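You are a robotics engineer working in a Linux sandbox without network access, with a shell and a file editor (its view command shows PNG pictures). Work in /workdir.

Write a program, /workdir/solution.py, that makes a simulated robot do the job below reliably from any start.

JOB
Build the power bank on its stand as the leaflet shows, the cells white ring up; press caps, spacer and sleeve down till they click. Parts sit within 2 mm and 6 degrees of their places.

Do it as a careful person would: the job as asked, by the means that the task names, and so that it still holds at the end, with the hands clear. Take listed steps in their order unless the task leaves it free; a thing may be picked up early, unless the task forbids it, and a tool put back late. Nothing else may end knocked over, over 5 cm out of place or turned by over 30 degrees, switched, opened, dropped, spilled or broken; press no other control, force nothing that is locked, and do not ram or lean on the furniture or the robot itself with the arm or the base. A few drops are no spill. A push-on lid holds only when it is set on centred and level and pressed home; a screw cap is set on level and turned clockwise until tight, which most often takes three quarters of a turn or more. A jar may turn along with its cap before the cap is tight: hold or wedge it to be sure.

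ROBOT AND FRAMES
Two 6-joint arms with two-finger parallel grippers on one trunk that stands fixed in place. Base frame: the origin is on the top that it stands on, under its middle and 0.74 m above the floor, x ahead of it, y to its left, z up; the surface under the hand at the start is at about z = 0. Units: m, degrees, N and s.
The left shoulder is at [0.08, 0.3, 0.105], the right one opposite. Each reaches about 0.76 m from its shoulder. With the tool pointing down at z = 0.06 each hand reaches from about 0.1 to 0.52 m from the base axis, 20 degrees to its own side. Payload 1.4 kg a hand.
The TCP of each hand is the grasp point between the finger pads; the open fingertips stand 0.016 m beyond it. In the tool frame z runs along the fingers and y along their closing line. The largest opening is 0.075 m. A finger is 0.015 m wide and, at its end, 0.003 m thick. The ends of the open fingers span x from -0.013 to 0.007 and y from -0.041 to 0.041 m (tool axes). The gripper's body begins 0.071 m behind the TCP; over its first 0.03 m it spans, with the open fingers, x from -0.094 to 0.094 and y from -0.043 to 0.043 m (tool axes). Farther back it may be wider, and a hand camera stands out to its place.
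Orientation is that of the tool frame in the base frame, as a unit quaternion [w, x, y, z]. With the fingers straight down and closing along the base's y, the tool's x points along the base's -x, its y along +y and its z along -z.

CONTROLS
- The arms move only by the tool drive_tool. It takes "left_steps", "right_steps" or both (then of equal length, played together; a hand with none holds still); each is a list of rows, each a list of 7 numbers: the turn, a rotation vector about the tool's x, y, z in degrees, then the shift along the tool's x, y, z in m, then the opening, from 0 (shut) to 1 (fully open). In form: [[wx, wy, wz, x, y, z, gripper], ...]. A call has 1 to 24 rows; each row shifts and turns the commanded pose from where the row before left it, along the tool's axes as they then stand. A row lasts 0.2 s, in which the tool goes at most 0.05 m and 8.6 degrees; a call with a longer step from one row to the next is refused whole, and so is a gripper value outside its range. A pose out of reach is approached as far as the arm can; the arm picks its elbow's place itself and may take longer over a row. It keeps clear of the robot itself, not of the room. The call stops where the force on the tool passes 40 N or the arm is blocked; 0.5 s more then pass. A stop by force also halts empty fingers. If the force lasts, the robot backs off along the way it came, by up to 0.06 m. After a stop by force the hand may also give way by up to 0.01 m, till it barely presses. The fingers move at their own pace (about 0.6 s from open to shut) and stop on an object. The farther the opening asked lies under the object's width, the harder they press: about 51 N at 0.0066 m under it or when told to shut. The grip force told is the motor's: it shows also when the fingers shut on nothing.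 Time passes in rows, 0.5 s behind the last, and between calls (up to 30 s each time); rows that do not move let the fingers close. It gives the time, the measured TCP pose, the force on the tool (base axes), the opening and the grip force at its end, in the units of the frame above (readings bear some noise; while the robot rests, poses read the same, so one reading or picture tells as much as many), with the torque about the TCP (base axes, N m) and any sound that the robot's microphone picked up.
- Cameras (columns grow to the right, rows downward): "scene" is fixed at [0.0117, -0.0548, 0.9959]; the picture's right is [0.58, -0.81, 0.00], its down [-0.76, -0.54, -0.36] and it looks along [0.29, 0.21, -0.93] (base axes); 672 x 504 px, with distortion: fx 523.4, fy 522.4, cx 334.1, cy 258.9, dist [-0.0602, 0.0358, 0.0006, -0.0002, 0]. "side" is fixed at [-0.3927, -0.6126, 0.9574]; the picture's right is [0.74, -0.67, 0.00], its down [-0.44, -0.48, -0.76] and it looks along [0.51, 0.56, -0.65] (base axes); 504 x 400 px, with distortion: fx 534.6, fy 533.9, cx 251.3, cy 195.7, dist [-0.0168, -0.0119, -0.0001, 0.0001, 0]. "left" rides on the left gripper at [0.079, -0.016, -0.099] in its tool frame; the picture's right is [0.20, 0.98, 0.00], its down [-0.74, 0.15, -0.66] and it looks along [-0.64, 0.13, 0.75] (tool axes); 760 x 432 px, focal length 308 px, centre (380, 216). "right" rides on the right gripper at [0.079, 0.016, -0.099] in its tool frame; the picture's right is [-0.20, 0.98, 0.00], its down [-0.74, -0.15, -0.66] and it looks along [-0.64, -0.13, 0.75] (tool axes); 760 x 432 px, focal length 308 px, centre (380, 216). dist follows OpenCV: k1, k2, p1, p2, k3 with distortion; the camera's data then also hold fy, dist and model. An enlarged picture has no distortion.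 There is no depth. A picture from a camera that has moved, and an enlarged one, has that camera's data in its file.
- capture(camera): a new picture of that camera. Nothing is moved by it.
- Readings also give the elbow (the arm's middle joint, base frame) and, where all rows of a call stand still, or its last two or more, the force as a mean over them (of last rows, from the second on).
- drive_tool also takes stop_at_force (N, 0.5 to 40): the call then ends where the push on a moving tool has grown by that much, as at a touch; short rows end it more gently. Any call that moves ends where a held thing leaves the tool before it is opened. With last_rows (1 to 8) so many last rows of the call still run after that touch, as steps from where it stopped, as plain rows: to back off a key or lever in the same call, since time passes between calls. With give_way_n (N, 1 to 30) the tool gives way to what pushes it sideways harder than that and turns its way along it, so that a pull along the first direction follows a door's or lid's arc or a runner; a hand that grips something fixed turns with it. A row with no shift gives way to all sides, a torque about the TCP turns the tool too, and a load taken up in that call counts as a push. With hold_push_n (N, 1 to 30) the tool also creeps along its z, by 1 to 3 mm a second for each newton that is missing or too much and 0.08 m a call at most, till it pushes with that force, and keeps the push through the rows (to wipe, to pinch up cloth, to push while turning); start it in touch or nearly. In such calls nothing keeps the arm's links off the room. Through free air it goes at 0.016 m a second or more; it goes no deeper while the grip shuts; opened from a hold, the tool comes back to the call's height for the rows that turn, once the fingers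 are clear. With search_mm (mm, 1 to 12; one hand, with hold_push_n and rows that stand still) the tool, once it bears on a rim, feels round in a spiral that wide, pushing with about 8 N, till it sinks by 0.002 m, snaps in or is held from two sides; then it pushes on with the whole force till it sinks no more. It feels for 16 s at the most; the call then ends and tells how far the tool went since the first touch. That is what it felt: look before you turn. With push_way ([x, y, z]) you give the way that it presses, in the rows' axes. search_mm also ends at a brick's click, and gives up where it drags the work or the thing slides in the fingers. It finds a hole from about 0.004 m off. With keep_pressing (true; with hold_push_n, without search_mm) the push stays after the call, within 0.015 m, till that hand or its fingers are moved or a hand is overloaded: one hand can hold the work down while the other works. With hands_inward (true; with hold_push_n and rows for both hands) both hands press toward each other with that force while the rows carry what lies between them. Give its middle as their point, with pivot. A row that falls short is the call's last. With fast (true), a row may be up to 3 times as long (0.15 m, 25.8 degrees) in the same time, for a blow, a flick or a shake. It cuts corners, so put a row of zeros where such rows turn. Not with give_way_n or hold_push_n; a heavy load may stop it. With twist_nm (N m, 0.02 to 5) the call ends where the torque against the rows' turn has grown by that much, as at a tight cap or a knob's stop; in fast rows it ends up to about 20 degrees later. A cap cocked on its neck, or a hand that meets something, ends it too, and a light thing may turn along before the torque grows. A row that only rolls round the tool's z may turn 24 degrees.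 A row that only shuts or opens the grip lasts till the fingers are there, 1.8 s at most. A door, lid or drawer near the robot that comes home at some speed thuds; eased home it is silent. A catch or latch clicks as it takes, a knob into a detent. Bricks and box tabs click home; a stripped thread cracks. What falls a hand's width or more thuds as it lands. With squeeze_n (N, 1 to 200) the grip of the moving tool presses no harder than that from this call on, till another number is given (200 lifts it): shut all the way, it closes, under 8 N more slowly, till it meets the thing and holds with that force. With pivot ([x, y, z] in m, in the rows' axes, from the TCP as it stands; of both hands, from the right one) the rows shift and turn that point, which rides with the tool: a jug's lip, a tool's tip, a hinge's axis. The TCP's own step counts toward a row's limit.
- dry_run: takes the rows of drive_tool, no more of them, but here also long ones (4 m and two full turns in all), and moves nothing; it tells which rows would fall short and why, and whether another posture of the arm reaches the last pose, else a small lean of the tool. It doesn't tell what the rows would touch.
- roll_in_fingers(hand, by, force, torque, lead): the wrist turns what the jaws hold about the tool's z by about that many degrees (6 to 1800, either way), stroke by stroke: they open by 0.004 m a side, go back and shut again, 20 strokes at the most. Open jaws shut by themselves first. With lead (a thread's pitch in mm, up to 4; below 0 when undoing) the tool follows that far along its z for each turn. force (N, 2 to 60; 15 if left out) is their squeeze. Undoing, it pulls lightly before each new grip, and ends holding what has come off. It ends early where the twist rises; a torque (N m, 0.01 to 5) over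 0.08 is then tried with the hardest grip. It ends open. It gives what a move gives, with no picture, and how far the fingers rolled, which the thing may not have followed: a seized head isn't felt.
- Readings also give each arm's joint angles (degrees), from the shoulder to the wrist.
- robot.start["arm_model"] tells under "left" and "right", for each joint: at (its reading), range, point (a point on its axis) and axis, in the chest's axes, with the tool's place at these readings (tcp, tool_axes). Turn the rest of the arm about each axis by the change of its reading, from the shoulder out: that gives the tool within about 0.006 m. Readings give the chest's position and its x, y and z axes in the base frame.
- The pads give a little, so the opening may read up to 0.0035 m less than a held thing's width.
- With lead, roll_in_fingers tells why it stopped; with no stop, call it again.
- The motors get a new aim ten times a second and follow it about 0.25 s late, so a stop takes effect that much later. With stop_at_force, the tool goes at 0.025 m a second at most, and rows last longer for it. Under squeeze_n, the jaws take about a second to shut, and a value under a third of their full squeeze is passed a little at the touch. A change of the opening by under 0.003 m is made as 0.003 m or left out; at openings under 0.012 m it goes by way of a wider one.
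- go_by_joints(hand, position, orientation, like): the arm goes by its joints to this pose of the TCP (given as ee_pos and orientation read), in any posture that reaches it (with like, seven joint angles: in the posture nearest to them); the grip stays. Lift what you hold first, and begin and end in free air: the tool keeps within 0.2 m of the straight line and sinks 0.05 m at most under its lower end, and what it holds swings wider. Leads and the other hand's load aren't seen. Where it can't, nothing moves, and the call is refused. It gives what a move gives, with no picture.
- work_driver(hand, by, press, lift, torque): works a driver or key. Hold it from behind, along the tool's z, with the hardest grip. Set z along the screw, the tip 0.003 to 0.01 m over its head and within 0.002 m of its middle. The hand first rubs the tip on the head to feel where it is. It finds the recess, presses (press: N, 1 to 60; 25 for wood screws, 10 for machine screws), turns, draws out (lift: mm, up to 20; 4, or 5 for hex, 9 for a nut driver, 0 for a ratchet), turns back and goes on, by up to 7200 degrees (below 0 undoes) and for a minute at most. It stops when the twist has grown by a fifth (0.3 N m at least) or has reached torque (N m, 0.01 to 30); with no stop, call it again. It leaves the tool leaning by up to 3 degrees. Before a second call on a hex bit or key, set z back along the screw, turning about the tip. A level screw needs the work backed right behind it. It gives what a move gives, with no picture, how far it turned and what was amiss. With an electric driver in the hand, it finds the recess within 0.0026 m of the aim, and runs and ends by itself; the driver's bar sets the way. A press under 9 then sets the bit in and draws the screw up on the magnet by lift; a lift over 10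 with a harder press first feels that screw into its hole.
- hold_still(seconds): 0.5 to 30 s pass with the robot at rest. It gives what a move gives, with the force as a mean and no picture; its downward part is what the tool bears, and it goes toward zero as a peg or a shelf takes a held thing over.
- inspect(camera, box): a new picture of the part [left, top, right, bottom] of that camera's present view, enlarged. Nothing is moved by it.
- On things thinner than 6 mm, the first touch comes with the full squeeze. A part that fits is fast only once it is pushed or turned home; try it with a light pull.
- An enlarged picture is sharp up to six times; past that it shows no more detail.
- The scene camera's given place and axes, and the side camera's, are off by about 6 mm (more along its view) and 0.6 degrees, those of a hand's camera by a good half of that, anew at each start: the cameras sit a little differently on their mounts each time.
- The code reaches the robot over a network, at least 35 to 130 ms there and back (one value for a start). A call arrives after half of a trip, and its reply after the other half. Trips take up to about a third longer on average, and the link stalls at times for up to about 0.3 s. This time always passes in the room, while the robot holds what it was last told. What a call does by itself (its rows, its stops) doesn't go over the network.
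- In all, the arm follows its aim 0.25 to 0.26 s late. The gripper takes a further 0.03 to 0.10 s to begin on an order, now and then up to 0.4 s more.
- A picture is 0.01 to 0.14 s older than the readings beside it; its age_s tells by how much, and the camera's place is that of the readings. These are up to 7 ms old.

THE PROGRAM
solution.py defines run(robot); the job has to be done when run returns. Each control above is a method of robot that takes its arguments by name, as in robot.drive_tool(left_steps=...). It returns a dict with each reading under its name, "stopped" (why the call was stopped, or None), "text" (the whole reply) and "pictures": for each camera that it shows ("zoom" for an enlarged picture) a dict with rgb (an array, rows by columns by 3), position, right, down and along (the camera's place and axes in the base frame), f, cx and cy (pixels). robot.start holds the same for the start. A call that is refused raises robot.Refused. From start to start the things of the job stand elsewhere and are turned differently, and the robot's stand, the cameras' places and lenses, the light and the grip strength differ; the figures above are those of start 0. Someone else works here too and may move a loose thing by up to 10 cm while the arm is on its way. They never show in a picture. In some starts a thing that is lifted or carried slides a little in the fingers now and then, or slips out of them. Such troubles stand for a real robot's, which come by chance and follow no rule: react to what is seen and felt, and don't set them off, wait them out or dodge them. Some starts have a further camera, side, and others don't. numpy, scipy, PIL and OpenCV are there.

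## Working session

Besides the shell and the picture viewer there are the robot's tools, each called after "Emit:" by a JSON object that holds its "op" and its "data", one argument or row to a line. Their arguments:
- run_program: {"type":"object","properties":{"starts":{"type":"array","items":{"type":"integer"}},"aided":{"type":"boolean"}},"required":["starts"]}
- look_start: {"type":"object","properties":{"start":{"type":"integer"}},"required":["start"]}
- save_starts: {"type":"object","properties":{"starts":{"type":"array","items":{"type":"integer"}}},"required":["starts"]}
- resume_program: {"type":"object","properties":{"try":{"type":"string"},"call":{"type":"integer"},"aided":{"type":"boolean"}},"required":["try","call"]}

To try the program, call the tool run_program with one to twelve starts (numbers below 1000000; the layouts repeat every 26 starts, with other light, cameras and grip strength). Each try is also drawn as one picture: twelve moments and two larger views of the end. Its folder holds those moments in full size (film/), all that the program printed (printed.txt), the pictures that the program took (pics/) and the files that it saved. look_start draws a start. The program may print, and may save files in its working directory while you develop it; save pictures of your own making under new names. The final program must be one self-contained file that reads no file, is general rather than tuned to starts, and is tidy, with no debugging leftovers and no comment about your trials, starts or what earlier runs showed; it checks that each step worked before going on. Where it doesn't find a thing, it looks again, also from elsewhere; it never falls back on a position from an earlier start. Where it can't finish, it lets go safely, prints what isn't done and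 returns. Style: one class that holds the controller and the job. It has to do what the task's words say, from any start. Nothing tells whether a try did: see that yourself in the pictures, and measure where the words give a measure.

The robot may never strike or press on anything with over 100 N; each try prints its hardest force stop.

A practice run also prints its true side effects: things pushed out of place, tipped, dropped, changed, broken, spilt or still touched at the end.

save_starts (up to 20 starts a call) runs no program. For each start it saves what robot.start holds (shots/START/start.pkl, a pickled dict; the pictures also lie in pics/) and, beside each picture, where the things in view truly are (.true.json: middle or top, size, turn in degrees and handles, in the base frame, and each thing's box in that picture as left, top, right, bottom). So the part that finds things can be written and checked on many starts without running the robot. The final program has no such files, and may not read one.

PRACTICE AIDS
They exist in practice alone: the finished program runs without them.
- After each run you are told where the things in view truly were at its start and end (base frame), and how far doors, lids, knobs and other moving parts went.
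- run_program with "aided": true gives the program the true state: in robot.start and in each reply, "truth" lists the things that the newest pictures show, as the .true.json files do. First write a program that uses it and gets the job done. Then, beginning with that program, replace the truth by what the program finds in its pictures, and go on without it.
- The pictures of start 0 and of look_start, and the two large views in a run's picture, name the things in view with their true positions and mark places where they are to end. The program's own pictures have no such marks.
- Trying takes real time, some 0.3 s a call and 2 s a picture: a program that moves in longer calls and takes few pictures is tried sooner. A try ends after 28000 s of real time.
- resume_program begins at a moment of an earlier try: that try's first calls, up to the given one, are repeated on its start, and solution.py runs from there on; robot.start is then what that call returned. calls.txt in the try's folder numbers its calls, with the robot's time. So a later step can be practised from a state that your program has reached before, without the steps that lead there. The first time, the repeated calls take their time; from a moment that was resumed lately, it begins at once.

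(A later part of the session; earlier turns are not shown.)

```bash
cd /workdir; ls src; wc -l src/*; cat src/i_handle.py
```

```text
a_geom.py
b_arm.py
c_shapes.py
d_vision.py
e_room.py
f_job.py
g_class.py
h_plan.py
i_handle.py
   129 src/a_geom.py
    82 src/b_arm.py
    64 src/c_shapes.py
   407 src/d_vision.py
   119 src/e_room.py
   210 src/f_job.py
   779 src/g_class.py
   263 src/h_plan.py
   604 src/i_handle.py
  2657 total
    # ------------------------------------------------------------ handling

    def look(self, hand, things, zoom=True):
        view = self.photograph(hand.camera, things if zoom else ())
        return [self.observe(view, thing) for thing in things]

    def feel(self, view, thing, least, *slips):
        """Observes a held thing that may have slid in the fingers, by so many times the usual slip."""
        return self.observe(view, thing, least, [finger_spread(thing.pose, SLIP * k ** 2) for k in slips])

    def regard(self, hand, X, asides):
        """Takes the held thing to the pose X, or so far aside of it, and looks how it sits in the fingers."""
        thing = hand.held
        postures = [self.posture(hand, shift(z=abs(y) / 4) @ X @ shift(y=y) @ inv(thing.pose)) for y in asides]
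        postures.sort(key=lambda q: excess(0.012 - self.clearance(hand, q), 0.004) + np.abs(q - hand.read).sum())
        for q in postures:
            self.travel(hand, q)
            if self.feel(self.photograph(hand.camera, [thing]), thing, 0.68, 0.4, 1.5):
                return
            if self.feel(self.photograph(hand.camera), thing, 0.75, 2.5):
                return
        raise Trouble(f'the {thing.kind} sits badly in the fingers')

    def watch(self, hand):
        """Looks at the held thing close to its place, where the dark foot cap is lost in its own shadow."""
        thing, guides = hand.held, self.guides(hand.held)
        view = self.photograph(hand.camera, [thing] + guides[:1])
        if thing.kind != 'foot cap':
            self.feel(view, thing, 0.7, 0.05, 1)
        return [self.observe(view, guide) for guide in guides]

    def lose(self, hand):
        thing, hand.held = hand.held, None
        self.miss(thing)

    def unsure(self, thing, across, up, tilt, spin):
        """Widens the estimate of a thing at rest: mm and degrees in the base's axes."""
        X = self.pose(thing)
        spin = 0.01 if thing.kind == 'cell' and X[2, 2] > 0.7 else spin
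        self.loosen(thing, level_spread(X, across, across, up, tilt, tilt, spin))

    def rise(self, hand, height):
        X = self.pose(hand)
        self.glide(hand, frame(p=height * (EZ if hand.held else upward(X))) @ X, 0.04)

    def hover(self, hand, thing, grip, height):
        """Takes the hand to a height over its grip, and makes sure that the thing is still there."""
        self.attempt = (hand.name, X := self.pose(thing) @ grip)
        self.park(self.mate(hand))
        heights = height + min(2 * self.doubt(hand, thing), 0.03), height
        q = np.array([self.posture(hand, frame(p=way * h) @ X) for h in heights for way in (upward(X), EZ)])
        self.travel(hand, q[np.minimum(self.clearance(hand, q), 0.004).argmax()])
        if self.doubt(hand, hand.camera) > 0.003:
            self.study_fingers(hand)
        self.unsure(thing, 3, 0.3, 0.2, 3)
        self.confirm(self.photograph(hand.camera), thing)

    def confirm(self, view, thing):
        """Misses a thing that doesn't show. Where it was missed before and found again, less of it has to."""
        least = 0.45 if any(self.distance(thing, place) < 0 for place in thing.tried) else 0.6
        if not self.observe(view, thing, least, (STILL, level_spread(self.pose(thing), 8, 8, 5, 0.5, 0.5, 3))):
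            self.miss(thing)
            thing.tried.append(thing.last)
            raise Trouble(f'the {thing.kind} is not where it was')

    def centre(self, hand, thing, above, within):
        """Brings the open fingers to a pose over the thing, evenly on both sides of it."""
        self.move(hand, [self.posture(hand, above())], 0.3)
        if not self.look(hand, [thing])[0] and thing is not self.mate(hand).held:
            self.confirm(self.photograph(hand.camera, [thing]), thing)
        for _ in range(3):
            if abs(offset(above(), self.pose(hand))[1]) < within:
                break
            self.approach(hand, self.posture(hand, above()))

    def close_on(self, hand, thing, width, leeway=0.0):
        """Shuts the fingers, and tells whether they have met the thing where it is that wide."""
        self.grip(hand, 0, squeeze_n=thing.part.squeeze)
        self.note('width', thing, self.width(hand))
        hand.bite = self.width(hand)
        return -4 * MM < hand.bite - width < 2 * MM + leeway

    def pick(self, leg):
        hand, thing, entry = leg.hand, leg.thing, leg.grip @ leg.skew
        self.relabel(thing, leg.turn)

        def over(height):
            X = self.pose(thing) @ entry
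            return frame(p=height * upward(X)) @ X

        askew = np.abs(rotvec(leg.skew[:3, :3]))
        width = leg.width + askew @ [0.01, 0, 0.02]
        depth = depth_of(self.pose(thing), thing.shape, entry) + askew[0] * width / 2
        q = np.array([self.posture(hand, over(height)) for height in (0, 0.015, 0.03)])
        near = [thing] + self.built() * (thing.parent is self.stand)
        hand.opening = max(width + np.array([0.03, 0.024, 0.019, 0.014]),
                           key=lambda w: min(self.clearance(hand, q, near, w).min(), 0.005) + (0.05 - askew[0]) * w)
        self.hover(hand, thing, entry, min(depth, 0.04) + 0.03)
        self.centre(hand, thing, lambda: over(depth + 0.012), 0.2 * (hand.opening - width))
        grounded = max(self.floor(thing) + 1.5 * MM - tip_height(over(0), hand.opening), 0)
        self.lower(hand, over(grounded), (0.7 if thing.part.thin else 2.5) * MM, max(depth / 2, 4 * MM))
        if grounded > 0.5 * MM:
            self.glide(hand, shift(z=-0.003) @ over(0), 0.012, scatter=None)
        if not self.close_on(hand, thing, leg.width, width - leg.width):
            self.grip(hand, max(self.width(hand), width) + 0.012)
            self.rise(hand, depth + 0.02)
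            if thing.strayed:
                self.miss(thing)
            raise Trouble(f'the {thing.kind} was not gripped well')
        halfway = offset(leg.grip, entry) / 2
        X = inv(nudge(leg.grip, halfway + offset(entry, self.relative(thing, hand)[0]) * [1, 0, 1, 0, 1, 0]))
        seated = thing.parent is self.stand
        thing.home = None if seated or thing.strayed or askew.any() else self.pose(thing)
        yielded = np.diag(np.r_[0.005 * askew[[0, 0, 0]], askew / 2] ** 2)
        self.take(hand, thing, X, spread(1, 0.3, 1, 1, 1.5, 0.5) + yielded)
        self.rise(hand, 0.025 + seated * thing.part.lead)

    def rake(self, thing, hand, start, pull):
        """Lowers the closed fingers at a thing and draws it along. As it may tumble, it is looked for anew."""
        hand.opening = 0.0
        self.hover(hand, thing, start, 0.035)
        self.centre(hand, thing, lambda: shift(z=0.02) @ self.pose(thing) @ start, 0.002)
        X = self.pose(thing) @ start
        self.lower(hand, X, 1.5 * MM)
        if thing.kind == 'plate' or self.flush(thing):
            X = shift(z=-2 * MM - self.give(hand)) @ X
            self.glide(hand, X, 0.012, scatter=None)
            self.note('bearing', self.push(hand) / 1000)
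        self.glide(hand, pull @ X, 0.02, X, scatter=None)
        self.note('raked', offset(pull @ X, self.pose(hand)), self.push(hand) / 1000)
        self.rise(hand, 0.035)
        thing.pose, self.caution = pull @ thing.pose, CAUTION
        self.miss(thing)
        self.look_around(LOOKOUTS[0])

    def take(self, hand, thing, X, cov):
        self.restart(thing, hand, X, finger_spread(X, cov))
        hand.held, thing.tried = thing, []

    def hand_over(self, giver):
        """Turns the held thing over by passing it to the other hand, and gives that hand."""
        thing, taker = giver.held, self.mate(giver)
        X, grip, width = self.meeting(giver)
        self.attempt = (giver.name, X)
        self.travel(giver, self.posture(giver, X))
        self.feel(self.photograph(giver.camera, [thing]), thing, 0.68, 0.4, 1.5)
        taker.opening = width + 0.024

        def before(distance):
            return self.pose(thing) @ grip @ shift(z=-distance)

        self.travel(taker, self.posture(taker, before(0.07)))
        for hand in self.hands:
            self.loosen(hand, np.diag(np.r_[OFFSETS / 4, np.zeros(6)] ** 2))
        self.look(taker, [thing], zoom=False)
        self.centre(taker, thing, lambda: before(0.025), 0.002)
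        self.glide(taker, before(0), 0.015)
        self.look(taker, [thing])
        for _ in range(4):
            miss = offset(before(0), self.pose(taker))
            self.note('met', miss)
            if np.all(np.abs(miss[:3]) < np.array([3, 3, 1.2]) * MM) or np.linalg.norm(miss[:3]) > 0.012:
                break
            self.approach(taker, self.posture(taker, before(0)))
        X = inv(nudge(grip, offset(before(0), self.pose(taker)) * [1, 0, 1, 0, 1, 0]))
        if not self.close_on(taker, thing, width):
            self.grip(taker, width + 0.024)
            self.glide(taker, before(0.07))
            self.park(taker)
            raise Trouble(f'the {thing.kind} was not taken over')
        giver.held, thing.home = None, None
        self.take(taker, thing, X, spread(1.5, 0.5, 1.5, 2, 2, 2))
        self.grip(giver, self.width(giver) + 0.016)
        self.glide(giver, self.pose(giver) @ shift(z=-0.07), 0.04)
        self.park(giver)
        return taker

    def set_aside(self, hand):
        """Stands the held thing on the table, from where it can be fetched with a better grip."""
        self.feel(self.photograph(hand.camera), hand.held, 0.68, 0.4, 1.5)
        spot, cost = self.resting_spot(hand)
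        if cost > PASSING and hand.held.kind != 'sleeve':
            hand = self.hand_over(hand)
            spot, _ = self.resting_spot(hand)
        self.put_down(hand, spot)

    def release(self, hand, parent, gap):
        """Opens the fingers and draws them up till they are clear of the thing."""
        thing, hand.held = hand.held, None
        depth = depth_of(self.pose(thing), thing.shape, inv(thing.pose))
        self.attach(thing, parent)
        self.grip(hand, self.width(hand) + gap)
        self.rise(hand, depth + 0.02)
        return thing

    def put_down(self, hand, spot):
        thing = hand.held
        self.attempt = (hand.name, spot @ inv(thing.pose))
        self.park(self.mate(hand))
        self.travel(hand, self.posture(hand, shift(z=0.025) @ spot @ inv(thing.pose)))
        self.feel(self.photograph(hand.camera, [thing]), thing, 0.68, 0.4, 1.5)
        self.glide(hand, shift(z=0.008) @ spot @ inv(thing.pose))
        self.glide(hand, shift(z=-0.005) @ spot @ inv(thing.pose), 0.012, scatter=None)
        X = self.pose(thing)
        self.release(hand, None, 0.012)
        self.settle(hand, thing, shift(*(X - spot)[:2, 3]) @ spot)

    def settle(self, hand, thing, X, doubt=5):
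        """Looks where a thing that was let go at the pose X has come to rest, within some mm and degrees of it."""
        self.restart(thing, None, X, STILL)
        self.unsure(thing, doubt, 0.4, 0.3, doubt - 2)
        if not self.look(hand, [thing], zoom=False)[0]:
            self.miss(thing)
            raise Trouble(f'the {thing.kind} is not where it was set down')

    def relabel(self, thing, T):
        """Gives the thing other axes in which it has the same shape."""
        self.redefine(thing, thing.parent, thing.pose @ T, adjoint(inv(T)) @ np.eye(len(self.cov))[thing.slot])

    # ------------------------------------------------------------ the lying sleeve

    def tip(self, hand, X, dip, pinch, shares):
        """Turns the sleeve, which lies at the pose X, about its far edge by each share of the dip in turn."""
        self.follow(hand, [self.posture(hand, X @ hooking(DIPS[dip], s) @ PINCHES[pinch]) for s in shares], None)

    def hook(self, hand, sleeve, end, dip, pinch):
        """Tips up that end of the lying sleeve with one finger, and pinches its wall."""
        hand.opening = BITE * np.tan(DIPS[dip]) + 0.012
        self.hover(hand, sleeve, end @ BEFORE[dip, pinch], 0.03)
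        self.centre(hand, sleeve, lambda: self.pose(sleeve) @ end @ BEFORE[dip, pinch], 0.002)
        X = self.pose(sleeve) @ end
        self.glide(hand, X @ HOOKED[dip, pinch], 0.015)
        self.note('hooked', offset(X @ HOOKED[dip, pinch], self.pose(hand)))
        self.tip(hand, X, dip, pinch, eased(16))
        self.grip(hand, 0, squeeze_n=sleeve.part.squeeze)
        self.note('width', sleeve, self.width(hand))
        self.restart(sleeve, hand, inv(end @ RIM @ PINCHES[pinch]), spread(2, 0.5, 3, 2, 3, 1))
        hand.held, hand.bite, sleeve.home = sleeve, 0.0, None
        self.rise(hand, 0.02)
        if not self.feel(self.photograph(hand.camera), sleeve, 0.6, 0, 1):
            self.grip(hand, hand.opening + 0.03)
            self.lose(hand)
            raise Trouble('the sleeve was not caught')

    def lay_down(self, hand, spot, end, dip, pinch):
        """Sets the far edge of the pinched sleeve on the table and lowers it about that edge."""
        sleeve, X = hand.held, spot @ end
        self.travel(hand, self.posture(hand, shift(z=0.02) @ X @ TIPPED[dip, pinch]))
        self.glide(hand, shift(z=-0.002) @ X @ TIPPED[dip, pinch], 0.02, scatter=None)
        hand.held = None
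        self.restart(sleeve, None, spot, STILL)
        self.grip(hand, BITE * np.tan(DIPS[dip]) + 0.012)
        self.tip(hand, X, dip, pinch, 1 - eased(16))
        self.glide(hand, X @ BEFORE[dip, pinch])
        self.rise(hand, 0.03)
        self.settle(hand, sleeve, spot)

    def stand_up(self, sleeve, reluctance):
        """Sets the lying sleeve upright. Where its top end is hard to get at, it is first laid the other way round."""
        for hand in self.hands:
            self.park(hand)
        self.read_label(self.photograph(self.scene, [sleeve]), sleeve)
        costs = np.array([self.hook_costs(sleeve, self.pose(sleeve) @ end) for end in ENDS])
        costs[1] += 12 + reluctance
        other_end, h, dip, pinch = np.unravel_index(costs.argmin(), costs.shape)
        self.note('HOOK', other_end, h, dip, pinch, costs.min() / 1000, costs[1 - other_end].min() / 1000)
        hand = self.hands[h]
        self.hook(hand, sleeve, ENDS[other_end], dip, pinch)
        if other_end:
            spot, dip = self.turning_spot(hand, pinch)
            self.lay_down(hand, spot, ENDS[1], dip, pinch)
        else:
            self.set_aside(hand)

    # ------------------------------------------------------------ fitting

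    def guides(self, thing):
        """The built parts that show the thing's place: of the cells, the two that are nearest to it."""
        cells = sorted(self.built('cell'), key=lambda t: np.linalg.norm(self.relative(t, thing)[0][:2, 3]))
        groups = [cells[:2] if kind == 'cell' else self.built(kind) for kind in thing.part.guides]
< truncated lines 301-321 >
...orward(hand.base, np.array([q, q + [0, 1e-4, 0, 0, 0, 0]]) + hand.error.sum(0))
            z = (inv(entry) @ X @ hand.held.pose)[:, 2, 3]
            q[1] -= z[0] * 1e-4 / (z[1] - z[0])
        return q, offset(entry, forward(hand.base, q + hand.error.sum(0)) @ hand.held.pose)

    def align(self, hand, seat):
        """Sets all joints but the shoulder for the entry, so that the last descent needs that joint alone.
        Each round turns just the joints whose own scatter is less than the miss that they mend."""
        thing = hand.held
        weights = np.array([1, 1, 0, 0.03, 0.03, lever(thing.shape)]) / MM
        goal = self.posture(hand, self.place_of(thing, seat, thing.part.lead) @ inv(thing.pose))
        goal[1] -= 0.008 / self.reach(hand)
        for attempt in range(12):
            self.approach(hand, goal)
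            self.watch(hand)
            entry = self.place_of(thing, seat, thing.part.lead)
            posture, miss = self.crossing(hand, entry, hand.read)
            self.note('align', thing, miss, sideways(miss, thing.shape))
            if sideways(miss, thing.shape) < (0.7 + 0.05 * attempt) * MM and np.linalg.norm(miss[3:5]) < 1.3 * DEG:
                break
            rates = np.array([self.crossing(hand, entry, hand.read + 1e-3 * e)[1] - miss for e in np.eye(6)]).T / 1e-3
            goal = hand.read + best_turns(rates * weights[:, None], miss * weights)
            gap = (self.crossing(hand, entry, goal)[0][1] - goal[1]) * self.reach(hand)
            if not 0.0055 < gap < 0.013:
                goal[1] += (gap - 0.008) / self.reach(hand)
        return posture[1]

    def push(self, hand):
        return self.reading[hand.name + '_contact_force'][2]

    def sink(self, hand, seat, shoulder):
        """Lowers the held thing by the shoulder, past the given angle, till it is in or bears on something."""
        part = hand.held.part
        way = shoulder - hand.read[1] + part.sink / self.reach(hand)
        self.follow(hand, hand.read + np.outer(eased(8), SHOULDER_ONLY * way), None)
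        for _ in range(8):
            inside = self.misfit(hand.held, seat)[1] < part.lead - part.sink + 0.5 * MM
            if inside or self.push(hand) > (8 if part.sink > 2 * MM else 3):
                break
            self.send(hand, [hand.aim + SHOULDER_ONLY * 0.003 / self.reach(hand)])

    def count_parts(self, view):
        """Makes sure that the parts which are about to be covered are still in their seats."""
        for thing in itertools.chain(*self.uppermost()[:1]):
            fit = self.measure(view, thing, STILL)
            if fit and fit.share > 0.5 and fit.match < 0.3:
                self.miss(thing)
                raise Trouble(f'the {thing.kind} has left its seat')

    def insert(self, hand, seat):
        """Brings the held thing down onto its seat; lifts it again where it lands on a rim."""
        thing, part = hand.held, hand.held.part
        self.attempt = (hand.name, self.place_of(thing, seat) @ inv(thing.pose))
        for _ in range(3):
            self.regard(hand, self.place_of(thing, seat, part.lead + 0.02), (0.065, -0.065))
            view = self.photograph(hand.camera)
            if thing.kind == 'cell' and thing.strayed and self.read_ends([view], thing):
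                raise Trouble('the cell is upside down')
            if not any([self.observe(view, guide, 0.6, (STILL, SHOVE) if guide is self.stand else (STILL,))
                        for guide in self.guides(thing)]):
                raise Trouble('the stand is not in sight')
            self.count_parts(view)
            self.sink(hand, seat, self.align(hand, seat))
            self.watch(hand)
            aside, height, _ = self.misfit(thing, seat)
            if aside < 1.6 * MM if part.sink <= 2 * MM else aside < 3.5 * MM and height < part.lead - part.sink / 2:
                if part.lead > 0.01:
                    self.glide(hand, self.place_of(thing, seat, -0.004) @ inv(thing.pose), 0.015, scatter=None)
                return
            self.rise(hand, max(part.lead - height, 0) + 0.015)
        raise Trouble(f'the {thing.kind} does not go in')

    def press(self, hand):
        """Sends the command on down past what the tool bears on, till it clicks or pushes hard enough."""
        X, clicks = forward(hand.base, hand.aim), self.clicks
        self.unsure(self.stand, 1, 0, 0, 0.5)
        try:
            for depth in np.arange(1, 19) * self.give(hand):
                self.send(hand, [inverse(hand.base, shift(z=-depth) @ X)] * 2)
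                self.note('press', depth, self.push(hand) / 1000, self.pose(hand)[2, 3])
                if self.clicks > clicks or self.push(hand) > 36:
                    break
            self.send(hand, [inverse(hand.base, shift(z=-d) @ X) for d in np.linspace(depth, 0, 4)[1:]])
        except Trouble:
            if 'force' not in str(self.reading['stopped']):
                raise

    def relax(self, hand):
        """Takes the load off a held part, since a loaded catch would throw it out as the fingers open."""
        self.send(hand, [hand.read + hand.sag - 0.8 * hand.friction * SHOULDER_ONLY] * 2)

    def tap(self, hand, thing, grip, along, height, gap):
        """Presses a part home with the fingertips."""
        touch = shift(along, 0, height) @ touching(grip)
        self.grip(hand, gap, squeeze_n=20)
        self.glide(hand, shift(z=0.012) @ self.pose(thing) @ touch)
        self.look(hand, self.guides(thing)[:1] + [thing] * (thing.kind != 'foot cap'))
        self.lower(hand, shift(z=0.002) @ self.pose(thing) @ touch, 0.01)
        self.glide(hand, shift(z=-0.004) @ self.pose(thing) @ touch, 0.012, scatter=None)
        self.press(hand)
        self.rise(hand, 0.03)
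        self.grip(hand, 0.045)

    def check(self, hand, thing, seat):
        """Looks whether the thing, let go, is on its seat. The foot cap doesn't show in the stand's dark pocket."""
        self.restart(thing, self.stand, inv(self.pose(self.stand)) @ self.place_of(thing, seat, 1 * MM), STILL)
        self.unsure(thing, 1.5, 2.5, 2, 1.5)
        if thing.kind == 'foot cap':
            return self.look(hand, [self.stand])[0]
        view = self.photograph(hand.camera, self.guides(thing) + [thing])
        for guide in self.guides(thing):
            self.observe(view, guide)
        if not self.observe(view, thing, 0.6, (STILL, spread(5, 5, 5, 6, 5, 0.01 if thing.kind == 'cell' else 5))):
            self.miss(thing)
            raise Trouble(f'the {thing.kind} is not where it was let go')
        return self.on_seat(thing, seat)

    def on_seat(self, thing, seat):
        aside, height, tilt = self.misfit(thing, seat)
        return aside < 2.5 * MM and height < 3 * MM and tilt < 4 * DEG

    def count_in(self, thing, seat):
        """Takes the thing as fitted; one that has snapped in sits exactly."""
        thing.seat = seat
        if thing.part.snaps:
            self.restart(thing, self.stand, seat, spread(0.3, 0.3, 0.3, 0.3, 0.2, 0.3))
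        else:
            self.attach(thing, self.stand)
            self.expect(self.stand, thing, seat, 0.6, 0.6, 0.6, 1, 0.5, 0.7)

    def fit(self, hand, seat):
        """Fits the held thing. A part that snaps in is home when it has clicked, any other when it is seen to be."""
        thing, part, clicks, grip = hand.held, hand.held.part, self.clicks, inv(hand.held.pose)
        try:
            self.insert(hand, seat)
            if part.pushed and self.clicks == clicks:
                self.press(hand)
            if part.snaps and self.clicks == clicks:
                self.relax(hand)
            self.release(hand, self.stand, 0.015 if thing.kind == 'board' else 0.007)
        except Trouble:
            if thing.last is None or np.linalg.norm(apply(inv(self.pose(self.stand) @ seat), thing.last)[:2]) > 0.008:
                raise
            print(f'The {thing.kind} has slipped out right over its place.')
            thing.last = None
            self.grip(hand, 0.045)
            self.rise(hand, 0.025)
        home = self.clicks > clicks or self.check(hand, thing, seat)
        for tap in part.taps:
            if home and self.clicks == clicks:
                self.tap(hand, thing, grip, *tap)
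        if part.snaps:
            home = self.clicks > clicks
        self.note('fitted', thing, home, self.clicks - clicks)
        if not home:
            raise Trouble(f'the {thing.kind} is not home')
        self.count_in(thing, seat)

    # ------------------------------------------------------------ the job

    def loose(self, part):
        """The loose parts of a kind; where none is known, it is looked for from ever other places."""
        for bearings in LOOKOUTS:
            if things := [t for t in self.found(part.kind) if t.seat is None]:
                return things
            self.look_around(bearings)
        for thing in self.things:
            thing.tried = []
        self.troubles[len(self.built())] += 3
        raise Trouble(f'no {part.kind} is in sight')

    def fallen_home(self, part):
        """Counts in a stray part that needs no press and is seen to rest on a free seat; tells whether there is one."""
        for thing, seat in itertools.product(self.loose(part), self.free_seats(part)):
            if thing.strayed and not part.snaps and self.on_seat(thing, seat):
                self.count_in(thing, seat)
                return True
        return False

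    def fetch(self, part):
        """Gets a loose part of this kind into a hand that can fit it; gives the hand and the seat."""
        things = self.loose(part)
        for reluctance in (0, 6, 12, 24, 48, 96):
            if part.kind == 'sleeve' and self.pose(things[0])[2, 2] < -0.7:
                self.relabel(things[0], ENDS[1])
            if part.kind == 'sleeve' and self.pose(things[0])[2, 2] < 0.7:
                self.stand_up(things[0], 3 * reluctance)
                continue
            leg = min((self.plan(t, reluctance) for t in things), key=lambda leg: leg.cost)
            self.note('plan', leg)
            things = [leg.thing]
            if leg.effort > 18 and (way := self.way_out(leg.thing, leg.effort + 5 - reluctance)):
                self.rake(leg.thing, *way)
                things = self.loose(part)
                continue
            self.pick(leg)
            if leg.seat is not None:
                return leg.hand, leg.seat
            self.set_aside(leg.hand)
        raise Trouble(f'the {part.kind} cannot be brought to the stand')

    def look_around(self, bearings):
        """Swings the folded arms to the bearings, and looks what has gone from its place and where it is."""
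        for hand, bearing in zip(self.hands, bearings):
            self.park(hand, bearing)
        views = [self.kept(self.photograph(hand.camera)) for hand in self.hands] + [self.overview()]
        for thing in self.found():
            if thing is self.stand:
                self.observe(views[-1], thing, 0.7, (STILL, SHOVE, 50 * SHOVE))
            elif thing.parent is None:
                pushed = level_spread(self.pose(thing), 5, 5, 0.1, 0.1, 0.1, 6)
                if not self.observe(views[-1], thing, 0.8, (STILL, pushed)) and self.gone(views[-1], thing):
                    self.miss(thing)
        self.search(views)
        for thing in self.things:
            if thing.last is not None or thing.pose is None and thing.part.seats:
                self.track_down(thing, views)
        if all(thing.last is None for thing in self.things):
            self.review(views[-1])

    def review(self, overview):
        """Looks, from the top down, whether uncovered parts that only rest in their seats have been knocked off."""
        top = apply(self.pose(self.stand), EZ * self.stack_height())
        if any(self.distance(thing, top) < 0.005 for thing in self.found() if thing.seat is None):
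            return
        for things in self.uppermost():
            fallen = [thing for thing in things if not self.in_place(thing, overview)]
            for thing in fallen:
                self.miss(thing)
            if len(fallen) < len(things):
                return

    def let_go(self):
        """Draws the hands back from whatever they are close to, and sets down what they hold."""
        for hand in self.hands:
            if hand.held and self.width(hand) < 0.4 * hand.bite:
                self.lose(hand)
            higher = shift(z=0.03) @ self.pose(hand)
            if self.clearance(hand, hand.read) < 0 < body_room(hand, self.posture(hand, higher)):
                self.rise(hand, 0.03)
        for hand in self.hands:
            if hand.held:
                self.put_down(hand, self.easy_spot(hand) if hand.held.home is None else hand.held.home)

    def recover(self):
        """After a trouble: notes the grip that failed, frees the hands, and looks what has changed."""
        self.failures += [self.attempt] * bool(self.attempt)
        self.attempt = None
        self.let_go()
        self.look_around(LOOKOUTS[0])

    def wanted(self):
        """The parts that are still to be fitted, in the leaflet's order."""
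        return [part for part in PARTS.values() if len(self.built(part.kind)) < len(part.seats)]

    def build(self):
        calm = True
        while self.wanted():
            part = self.wanted()[0]
            try:
                if not calm:
                    self.recover()
                    calm = True
                elif not self.fallen_home(part):
                    self.fit(*self.fetch(part))
                    self.caution = CAUTION
                    self.note('done', part)
            except self.setbacks as trouble:
                print(f'{part.kind}: {trouble}')
                self.note('TROUBLE', str(trouble))
                calm = False
                self.troubles[len(self.built())] += 1
                if self.troubles.max() >= 16:
                    raise Trouble(f'the {part.kind} could not be fitted') from trouble

    def withdraw(self):
        """Sets down whatever is still held, and folds the arms away from the stand."""
        for _ in range(3):
            try:
                self.let_go()
                for hand in self.hands:
                    self.park(hand, -45 if self.pose(self.stand)[1, 3] / hand.base[1] > 1.2 else 60)
                return
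            except self.setbacks as trouble:
                print(f'withdrawing: {trouble}')

    def note(self, *what):
        pass

    def run(self):
        try:
            self.survey()
            try:
                self.build()
            finally:
                self.withdraw()
        except self.setbacks as trouble:
            print(f'Giving up: {trouble}.')
        missing = [part.kind for part in self.wanted()]
        print('Not fitted: ' + ', '.join(missing) + '.' if missing else 'The power bank is built.')


def run(robot):
    PowerBankBuilder(robot).run()
```

```bash
cd /workdir; cat src/f_job.py
```

```text
# ---------------------------------------------------------------- the job

DOWN = turn(EY, np.pi)
FLIPS = np.array([np.eye(4), turn(EZ, np.pi)])
TIP = 16 * MM


def resting(kind, axis, degrees):
    """The pose of a part that lies on the table, turned over about the axis, with its middle over the origin."""
    over = turn(axis, degrees * DEG)
    corners = apply(over, MODELS[kind].corners)
    return shift(*-(corners.min(0) + corners.max(0))[:2] / 2, -corners[:, 2].min()) @ over


def grips(width, tips, along=(0,), leans=range(-30, 41, 10), bite=0.0, spin=0, roll=0, cost=0):
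    """Grips on a part that rests rolled about its length: how wide it is there, the fingertips' heights and
    their places along it (mm). The fingers close across the part turned by spin, and lean about a point that
    is a bite behind their tips (degrees)."""
    return [Record(pose=flat(x * MM, 0, (z + max(bite, 4 * abs(np.sin(lean * DEG)))) * MM, spin * DEG)
                   @ turn(EY, -lean * DEG) @ DOWN @ shift(z=bite * MM - TIP),
                   width=width * MM, roll=roll, cost=cost + abs(x) / 10)
            for z in tips for x in along for lean in leans]


def part(kind, seats=(), lead=0, sink=0, fitting=(), carrying=(), turning=(), squeeze=0, guides=(), pushed=False,
         taps=(), waits=0.0, tumbles=(), twins=(0, 180)):
    """A part's data, lengths in mm. Seats: x and z on the stand. Lead: how high over its seat it first meets
    its place. Sink: how far it then goes in by the shoulder alone. Its grips serve for fitting it, only for
    carrying it, or only for turning it over between the hands. Guides: the parts that show its place.
    Pushed: it is pressed home while held. Taps: x, z and the gap at which the fingertips press it home.
    Waits: the height at which it is laid out. Tumbles: the turns after which it also lies still."""
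    shape, holds = MODELS[kind], [*fitting, *carrying, *turning]
    middle = shift(z=shape.bodies[0][0][:, 2].mean())
    return Record(kind=kind, seats=[shift(x * MM, 0, z * MM) for x, z in seats], lead=lead * MM, sink=sink * MM,
                  grips=np.array([inv(resting(kind, EX, hold.roll)) @ hold.pose for hold in holds]),
                  widths=np.array([hold.width for hold in holds]), costs=np.array([hold.cost for hold in holds]),
                  fitting=slice(len(fitting)), upright=slice(len(fitting) + len(carrying)), squeeze=squeeze,
                  guides=guides, pushed=pushed, taps=np.multiply(taps, MM), snaps=pushed or bool(taps),
                  waits=shift(z=waits * MM), thin=shape.high[2] < 0.02,
                  rests=[np.eye(4)] + [resting(kind, *tumble) for tumble in tumbles],
                  twins=[middle @ turn(EX, a * DEG) @ inv(middle) for a in twins])


def overturned(width, tips, thickness, along=(0, -32, 32)):
    """The grips on a long part that lies upside down or on its side."""
    return grips(width, [tips], along, roll=180) + grips(thickness, [width - 12], along[:1], roll=90, cost=2)


ALONG = (0, -32, 32)
PARTS = {p.kind: p for p in (
    part('stand', twins=[0]),
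    part('holder', twins=[0]),
    part('foot cap', [(0, 14)], 4.5, 1.5, grips(29.4, [2.6], ALONG), [], overturned(29.4, 3, 9.8),
         20, ('stand',), taps=[(x, 5, 0) for x in (0, 15, -15)], waits=13, tumbles=[(EX, 180)]),
    part('plate', [(0, 19)], 7.5, 1, grips(21.4, [-0.6], ALONG), [], overturned(21.4, 0, 3),
         15, ('stand',), waits=13, tumbles=[(EX, 180)]),
    part('spacer', [(0, 21)], 6, 4, grips(22.2, [10]) + grips(22.2, [17], cost=3),
         grips(22.2, [10], ALONG[1:]) + grips(22.2, [17], ALONG[1:], cost=3),
         grips(22.2, [10], ALONG, roll=180) + grips(22, [10], (-10.5, 10.5), roll=90),
         30, ('stand',), True, [(x, 22, 8) for x in (10.5, -10.5)], tumbles=[(EX, 90)], twins=(0, 90, 180, 270)),
    part('cell', [(x, 22) for x in ROW], 21, 6, grips(18.4, [50], leans=range(-40, 41, 10), bite=6),
         grips(18.4, [50], leans=[*range(-100, -49, 10), *range(50, 101, 10)], bite=6),
         grips(18.4, [50], leans=range(-105, 106, 15), bite=6, roll=180),
         25, ('spacer', 'stand', 'cell'), tumbles=[(EY, 90)]),
    part('bridge', [(0, 79.5)], 7.5, 6, grips(25.4, [3.5], ALONG), [], overturned(25.4, 3, 10.3),
         25, ('spacer', 'stand', 'cell'), waits=2.5),
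    part('board', [(0, 89.8)], 4.7, 2, grips(18.5, [-1.7], ALONG) + grips(6.6, [3.5], PORTS, cost=2), [],
         overturned(18.5, 5, 2.5), 15, ('bridge', 'stand'), waits=13, tumbles=[(EX, 125), (EX, 180)]),
    part('sleeve', [(0, 19)], 71, 6, grips(29.4, [60, 46, 33]) + grips(29.4, [25], leans=(0, 10), cost=1),
         grips(29.4, [60], ALONG[1:]), [],
         30, ('bridge', 'stand', 'board'), True, tumbles=[(EX, 90)]),
    part('top cap', [(0, 101.5)], 4, 2, grips(29.4, [3.8], ALONG), grips(29.4, [1.5], ALONG), overturned(29.4, 1, 7),
         20, ('sleeve', 'stand'), taps=[(x, 7, 14) for x in (0, 15, -15)], tumbles=[(EX, 180)]),
    part('dust cap', [(x, 103.5) for x in PORTS], 5, 4, grips(12, [5]),
         grips(12, [3]) + grips(20, [4], leans=range(-60, 61, 10), spin=90, cost=1), grips(6, [5.6], roll=180),
         15, ('top cap', 'sleeve'), taps=[(x, 9, 0) for x in (0, 1, -1)], tumbles=[(EX, 59), (EX, 90), (EX, 180)]))}

# Where there is no room for a straight grip, the fingers come askew, and the part gives way as they close.
SKEW_ANGLES = np.array([*itertools.product((0, -15, 15), (0, -18, 18)), (-30, 0), (30, 0)])
SKEWS = np.array([shift(z=TIP) @ turn(EX, a) @ turn(EZ, b) @ shift(z=-TIP) for a, b in SKEW_ANGLES * DEG])
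SKEW_COSTS = np.abs(SKEW_ANGLES).sum(1) / 3
MEETINGS = np.array([flat(x, y, 0.19, yaw * DEG) @ turn(EY, -lean * DEG) @ DOWN @ turn(EZ, roll * DEG)
                     for x in (0.23, 0.29) for y in (-0.05, 0.05) for yaw in range(-90, 91, 30)
                     for lean in (40, 65, 90) for roll in range(-90, 91, 30)])
PASSING = 30
LOOKALIKES = (('spacer', 'top cap'), ('foot cap', 'holder', 'fingers'))
PEEKS = np.array([turn(EZ, yaw * DEG) @ turn(EY, lean * DEG) @ DOWN @ shift(0.015, 0, -0.09)
                  for yaw in range(0, 360, 20) for lean in (-30, -15, 0, 15, 30)])
SEARCH_ORDER = ['stand', 'plate', 'sleeve', 'top cap', 'bridge', 'board', 'spacer', 'holder', 'foot cap',
                *['dust cap'] * 2, *['cell'] * 5]

# The sleeve is too wide to be gripped as it lies. One finger dips into an open end, under the upper wall,
# and tips it up about its far edge till the wall is in line with the fingers and can be pinched.
ENDS = np.array([np.eye(4), shift(z=86 * MM) @ turn(EY, np.pi)])
RIM, FAR_EDGE, BITE = shift(0, 14.1 * MM, 86 * MM), shift(y=-14.7 * MM), 20 * MM
DIPS = np.array([28, 35, 42]) * DEG
PINCHES = np.array([shift(x * MM, 0, -BITE) @ turn(EY, lean * DEG) @ DOWN @ flip @ shift(z=-TIP)
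                    for x in (-22, 0, 22) for lean in range(-45, 46, 15) for flip in FLIPS])


def hooking(dip, share):
    """In the lying sleeve's axes: where a pinch is counted from, when that share of the tipping is done."""
    tipped = FAR_EDGE @ turn(EX, -share * dip) @ inv(FAR_EDGE)
    return tipped @ RIM @ turn(EX, (share - 1) * dip) @ shift(y=(1 - share) * BITE * np.tan(dip) / 2)


BEFORE, HOOKED, TIPPED = (np.array([hooking(dip, share) @ shift(z=back) @ PINCHES for dip in DIPS])
                          for share, back in ((0, BITE + 14 * MM), (0, 0), (1, 0)))
HOOK_COSTS = np.array([[-6], [-4], [4]]) + (PINCHES[:, 0, 3] / 0.025) ** 2

SIGNS = {'left': np.array([-1, 1, 1, 1, 1, -1]), 'right': np.array([1, 1, 1, 1, -1, 1])}
FRICTION = np.array([0.4, 1.0, 0.75, 0.55, 0.45, 0.35]) * DEG
SCATTER = np.array([0.1, 0.2, 0.27, 0.15, 0.08, 0.13]) * DEG
BACK = np.array([1.3, 1.5, 1.8, 1.5, 1.3, 1.5]) * DEG
OFFSETS = np.array([1.6, 0.8, 1.0, 3, 2, 3.5]) * DEG
DRIFT = np.array([0.15, 0.35, 0.2, 0.2, 0.15, 0.15]) * DEG
PLAY, TOUCH, CAUTION = 0.1 * DEG, 6.5, 4 * MM
SHOULDER_ONLY = np.eye(6)[1]
STILL, SLIP = np.zeros((6, 6)), spread(4, 0.1, 4, 0.5, 7, 0.3)
SHOVE = spread(6, 6, 0.1, 0.1, 0.1, 3)
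SURVEYS = (((0, 0), (45, 0)), ((20, 0), (60, 90)), ((35, 90), (0, 90), (0, -90)))
LOOKOUTS = ((60, 60), (-45, 60), (60, -45), (0, 0), (-80, 30), (30, -80))


def symmetries(kind, X):
    """The turns about its own axis after which a thing at pose X looks the same and can be gripped."""
    if kind == 'cell':
        level = np.arctan2(X[2, 1], X[2, 0])
        return np.array([turn(EZ, level + a * DEG) for a in range(0, 360, 15 if abs(X[2, 2]) > 0.7 else 180)])
    return FLIPS[:1] if kind == 'sleeve' and X[2, 2] < 0.7 else FLIPS


def laid(part, X):
    """The poses in which a part lies still on the table, at the place and in the direction that it has at pose X."""
    shape = MODELS[part.kind]
    long = np.argmax(shape.high - shape.low)
    place, heading = apply(X, shape.middle)[:2], np.arctan2(*X[1::-1, long])
    return [flat(*place, 0, heading - np.arctan2(*rest[1::-1, long])) @ flip @ rest
            for rest in part.rests for flip in FLIPS[:1 + (abs(rest[2, 2]) < 0.9)]]


def depth_of(X, shape, grip):
    """How far the fingertips reach down beside a thing at pose X."""
    tool = X @ grip
    return apply(X, shape.corners)[:, 2].max() - apply(tool, EZ * TIP)[2] + 5 * MM * np.sin(tilt_of(tool @ DOWN))


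def upward(X):
    """The steepest way along which the fingers of a tool at pose X can be drawn off what lies between them."""
    return unit(EZ - X[:3, 1] * X[2, 1])


def tip_height(X, width):
    """The height of the lower fingertip (with a negative width, of the upper one), for arrays of tool poses."""
    return X[..., 2, 3] + TIP * X[..., 2, 2] - np.abs(X[..., 2, 1]) * width / 2 - np.abs(X[..., 2, 0]) * 4 * MM


def touching(X):
    """The tool pose X, shifted till the lowest part of its closed fingertips is at the origin."""
    corners = apply(X, [(6 * MM, 0, TIP), (-5 * MM, 0, TIP)])
    return frame(p=-corners[corners[:, 2] < corners[:, 2].min() + MM].mean(0)) @ X


RAKES = np.array([shift(z=2.5 * MM) @ touching(turn(EZ, yaw * DEG) @ turn(EY, lean * DEG) @ turn(EX, roll * DEG) @ DOWN)
                  for yaw in range(0, 360, 15) for lean in range(-30, 31, 15) for roll in range(-48, 49, 12)])
CLOSED_FINGERS = np.array([(x, y * (2.5 + 0.2 * up), 16 - up)
                           for up in range(0, 33, 4) for x in (7, -5 - up) for y in (-1, 1)]) * MM


def lever(shape):
    """How far from its middle a part's fit is felt."""
    return min(1.8 * (shape.high[0] - shape.high[1]), 0.048)


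def sideways(miss, shape):
    """How far a miss puts the worse end of a part aside."""
    return np.hypot(miss[0], abs(miss[1]) + lever(shape) * abs(miss[5]))


def excess(amount, scale):
    return (np.maximum(amount, 0) / scale) ** 2


def eased(count):
    return (1 - np.cos(np.arange(1, count + 1) * np.pi / count)) / 2


def best_turns(rates, miss):
    """The joint turns, the shoulder's left out, that promise the least miss when their own scatter is counted."""
    options = []
    for chosen in itertools.product((0, 1), (0,), (0, 1), (0, 1), (0, 1), (0, 1)):
        A = rates * chosen
        turns = -np.linalg.solve(A.T @ A + 20 * np.eye(6), A.T @ miss)
        if any(chosen):
            options.append((np.sum((miss + A @ turns) ** 2) + 0.4 * np.sum((A * SCATTER) ** 2), turns * chosen))
    return min(options, key=lambda option: option[0])[1]


def level_spread(X, *sigma):
    """A spread along the base's axes, carried into those of the pose X."""
    A = adjoint(frame(X[:3, :3].T))
    return A @ spread(*sigma) @ A.T


def finger_spread(X, cov):
    """A spread about the fingertips along the tool's axes, carried into those of a thing held at pose X."""
    A = adjoint(inv(X) @ shift(z=TIP - 4 * MM))
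    return A @ cov @ A.T
```

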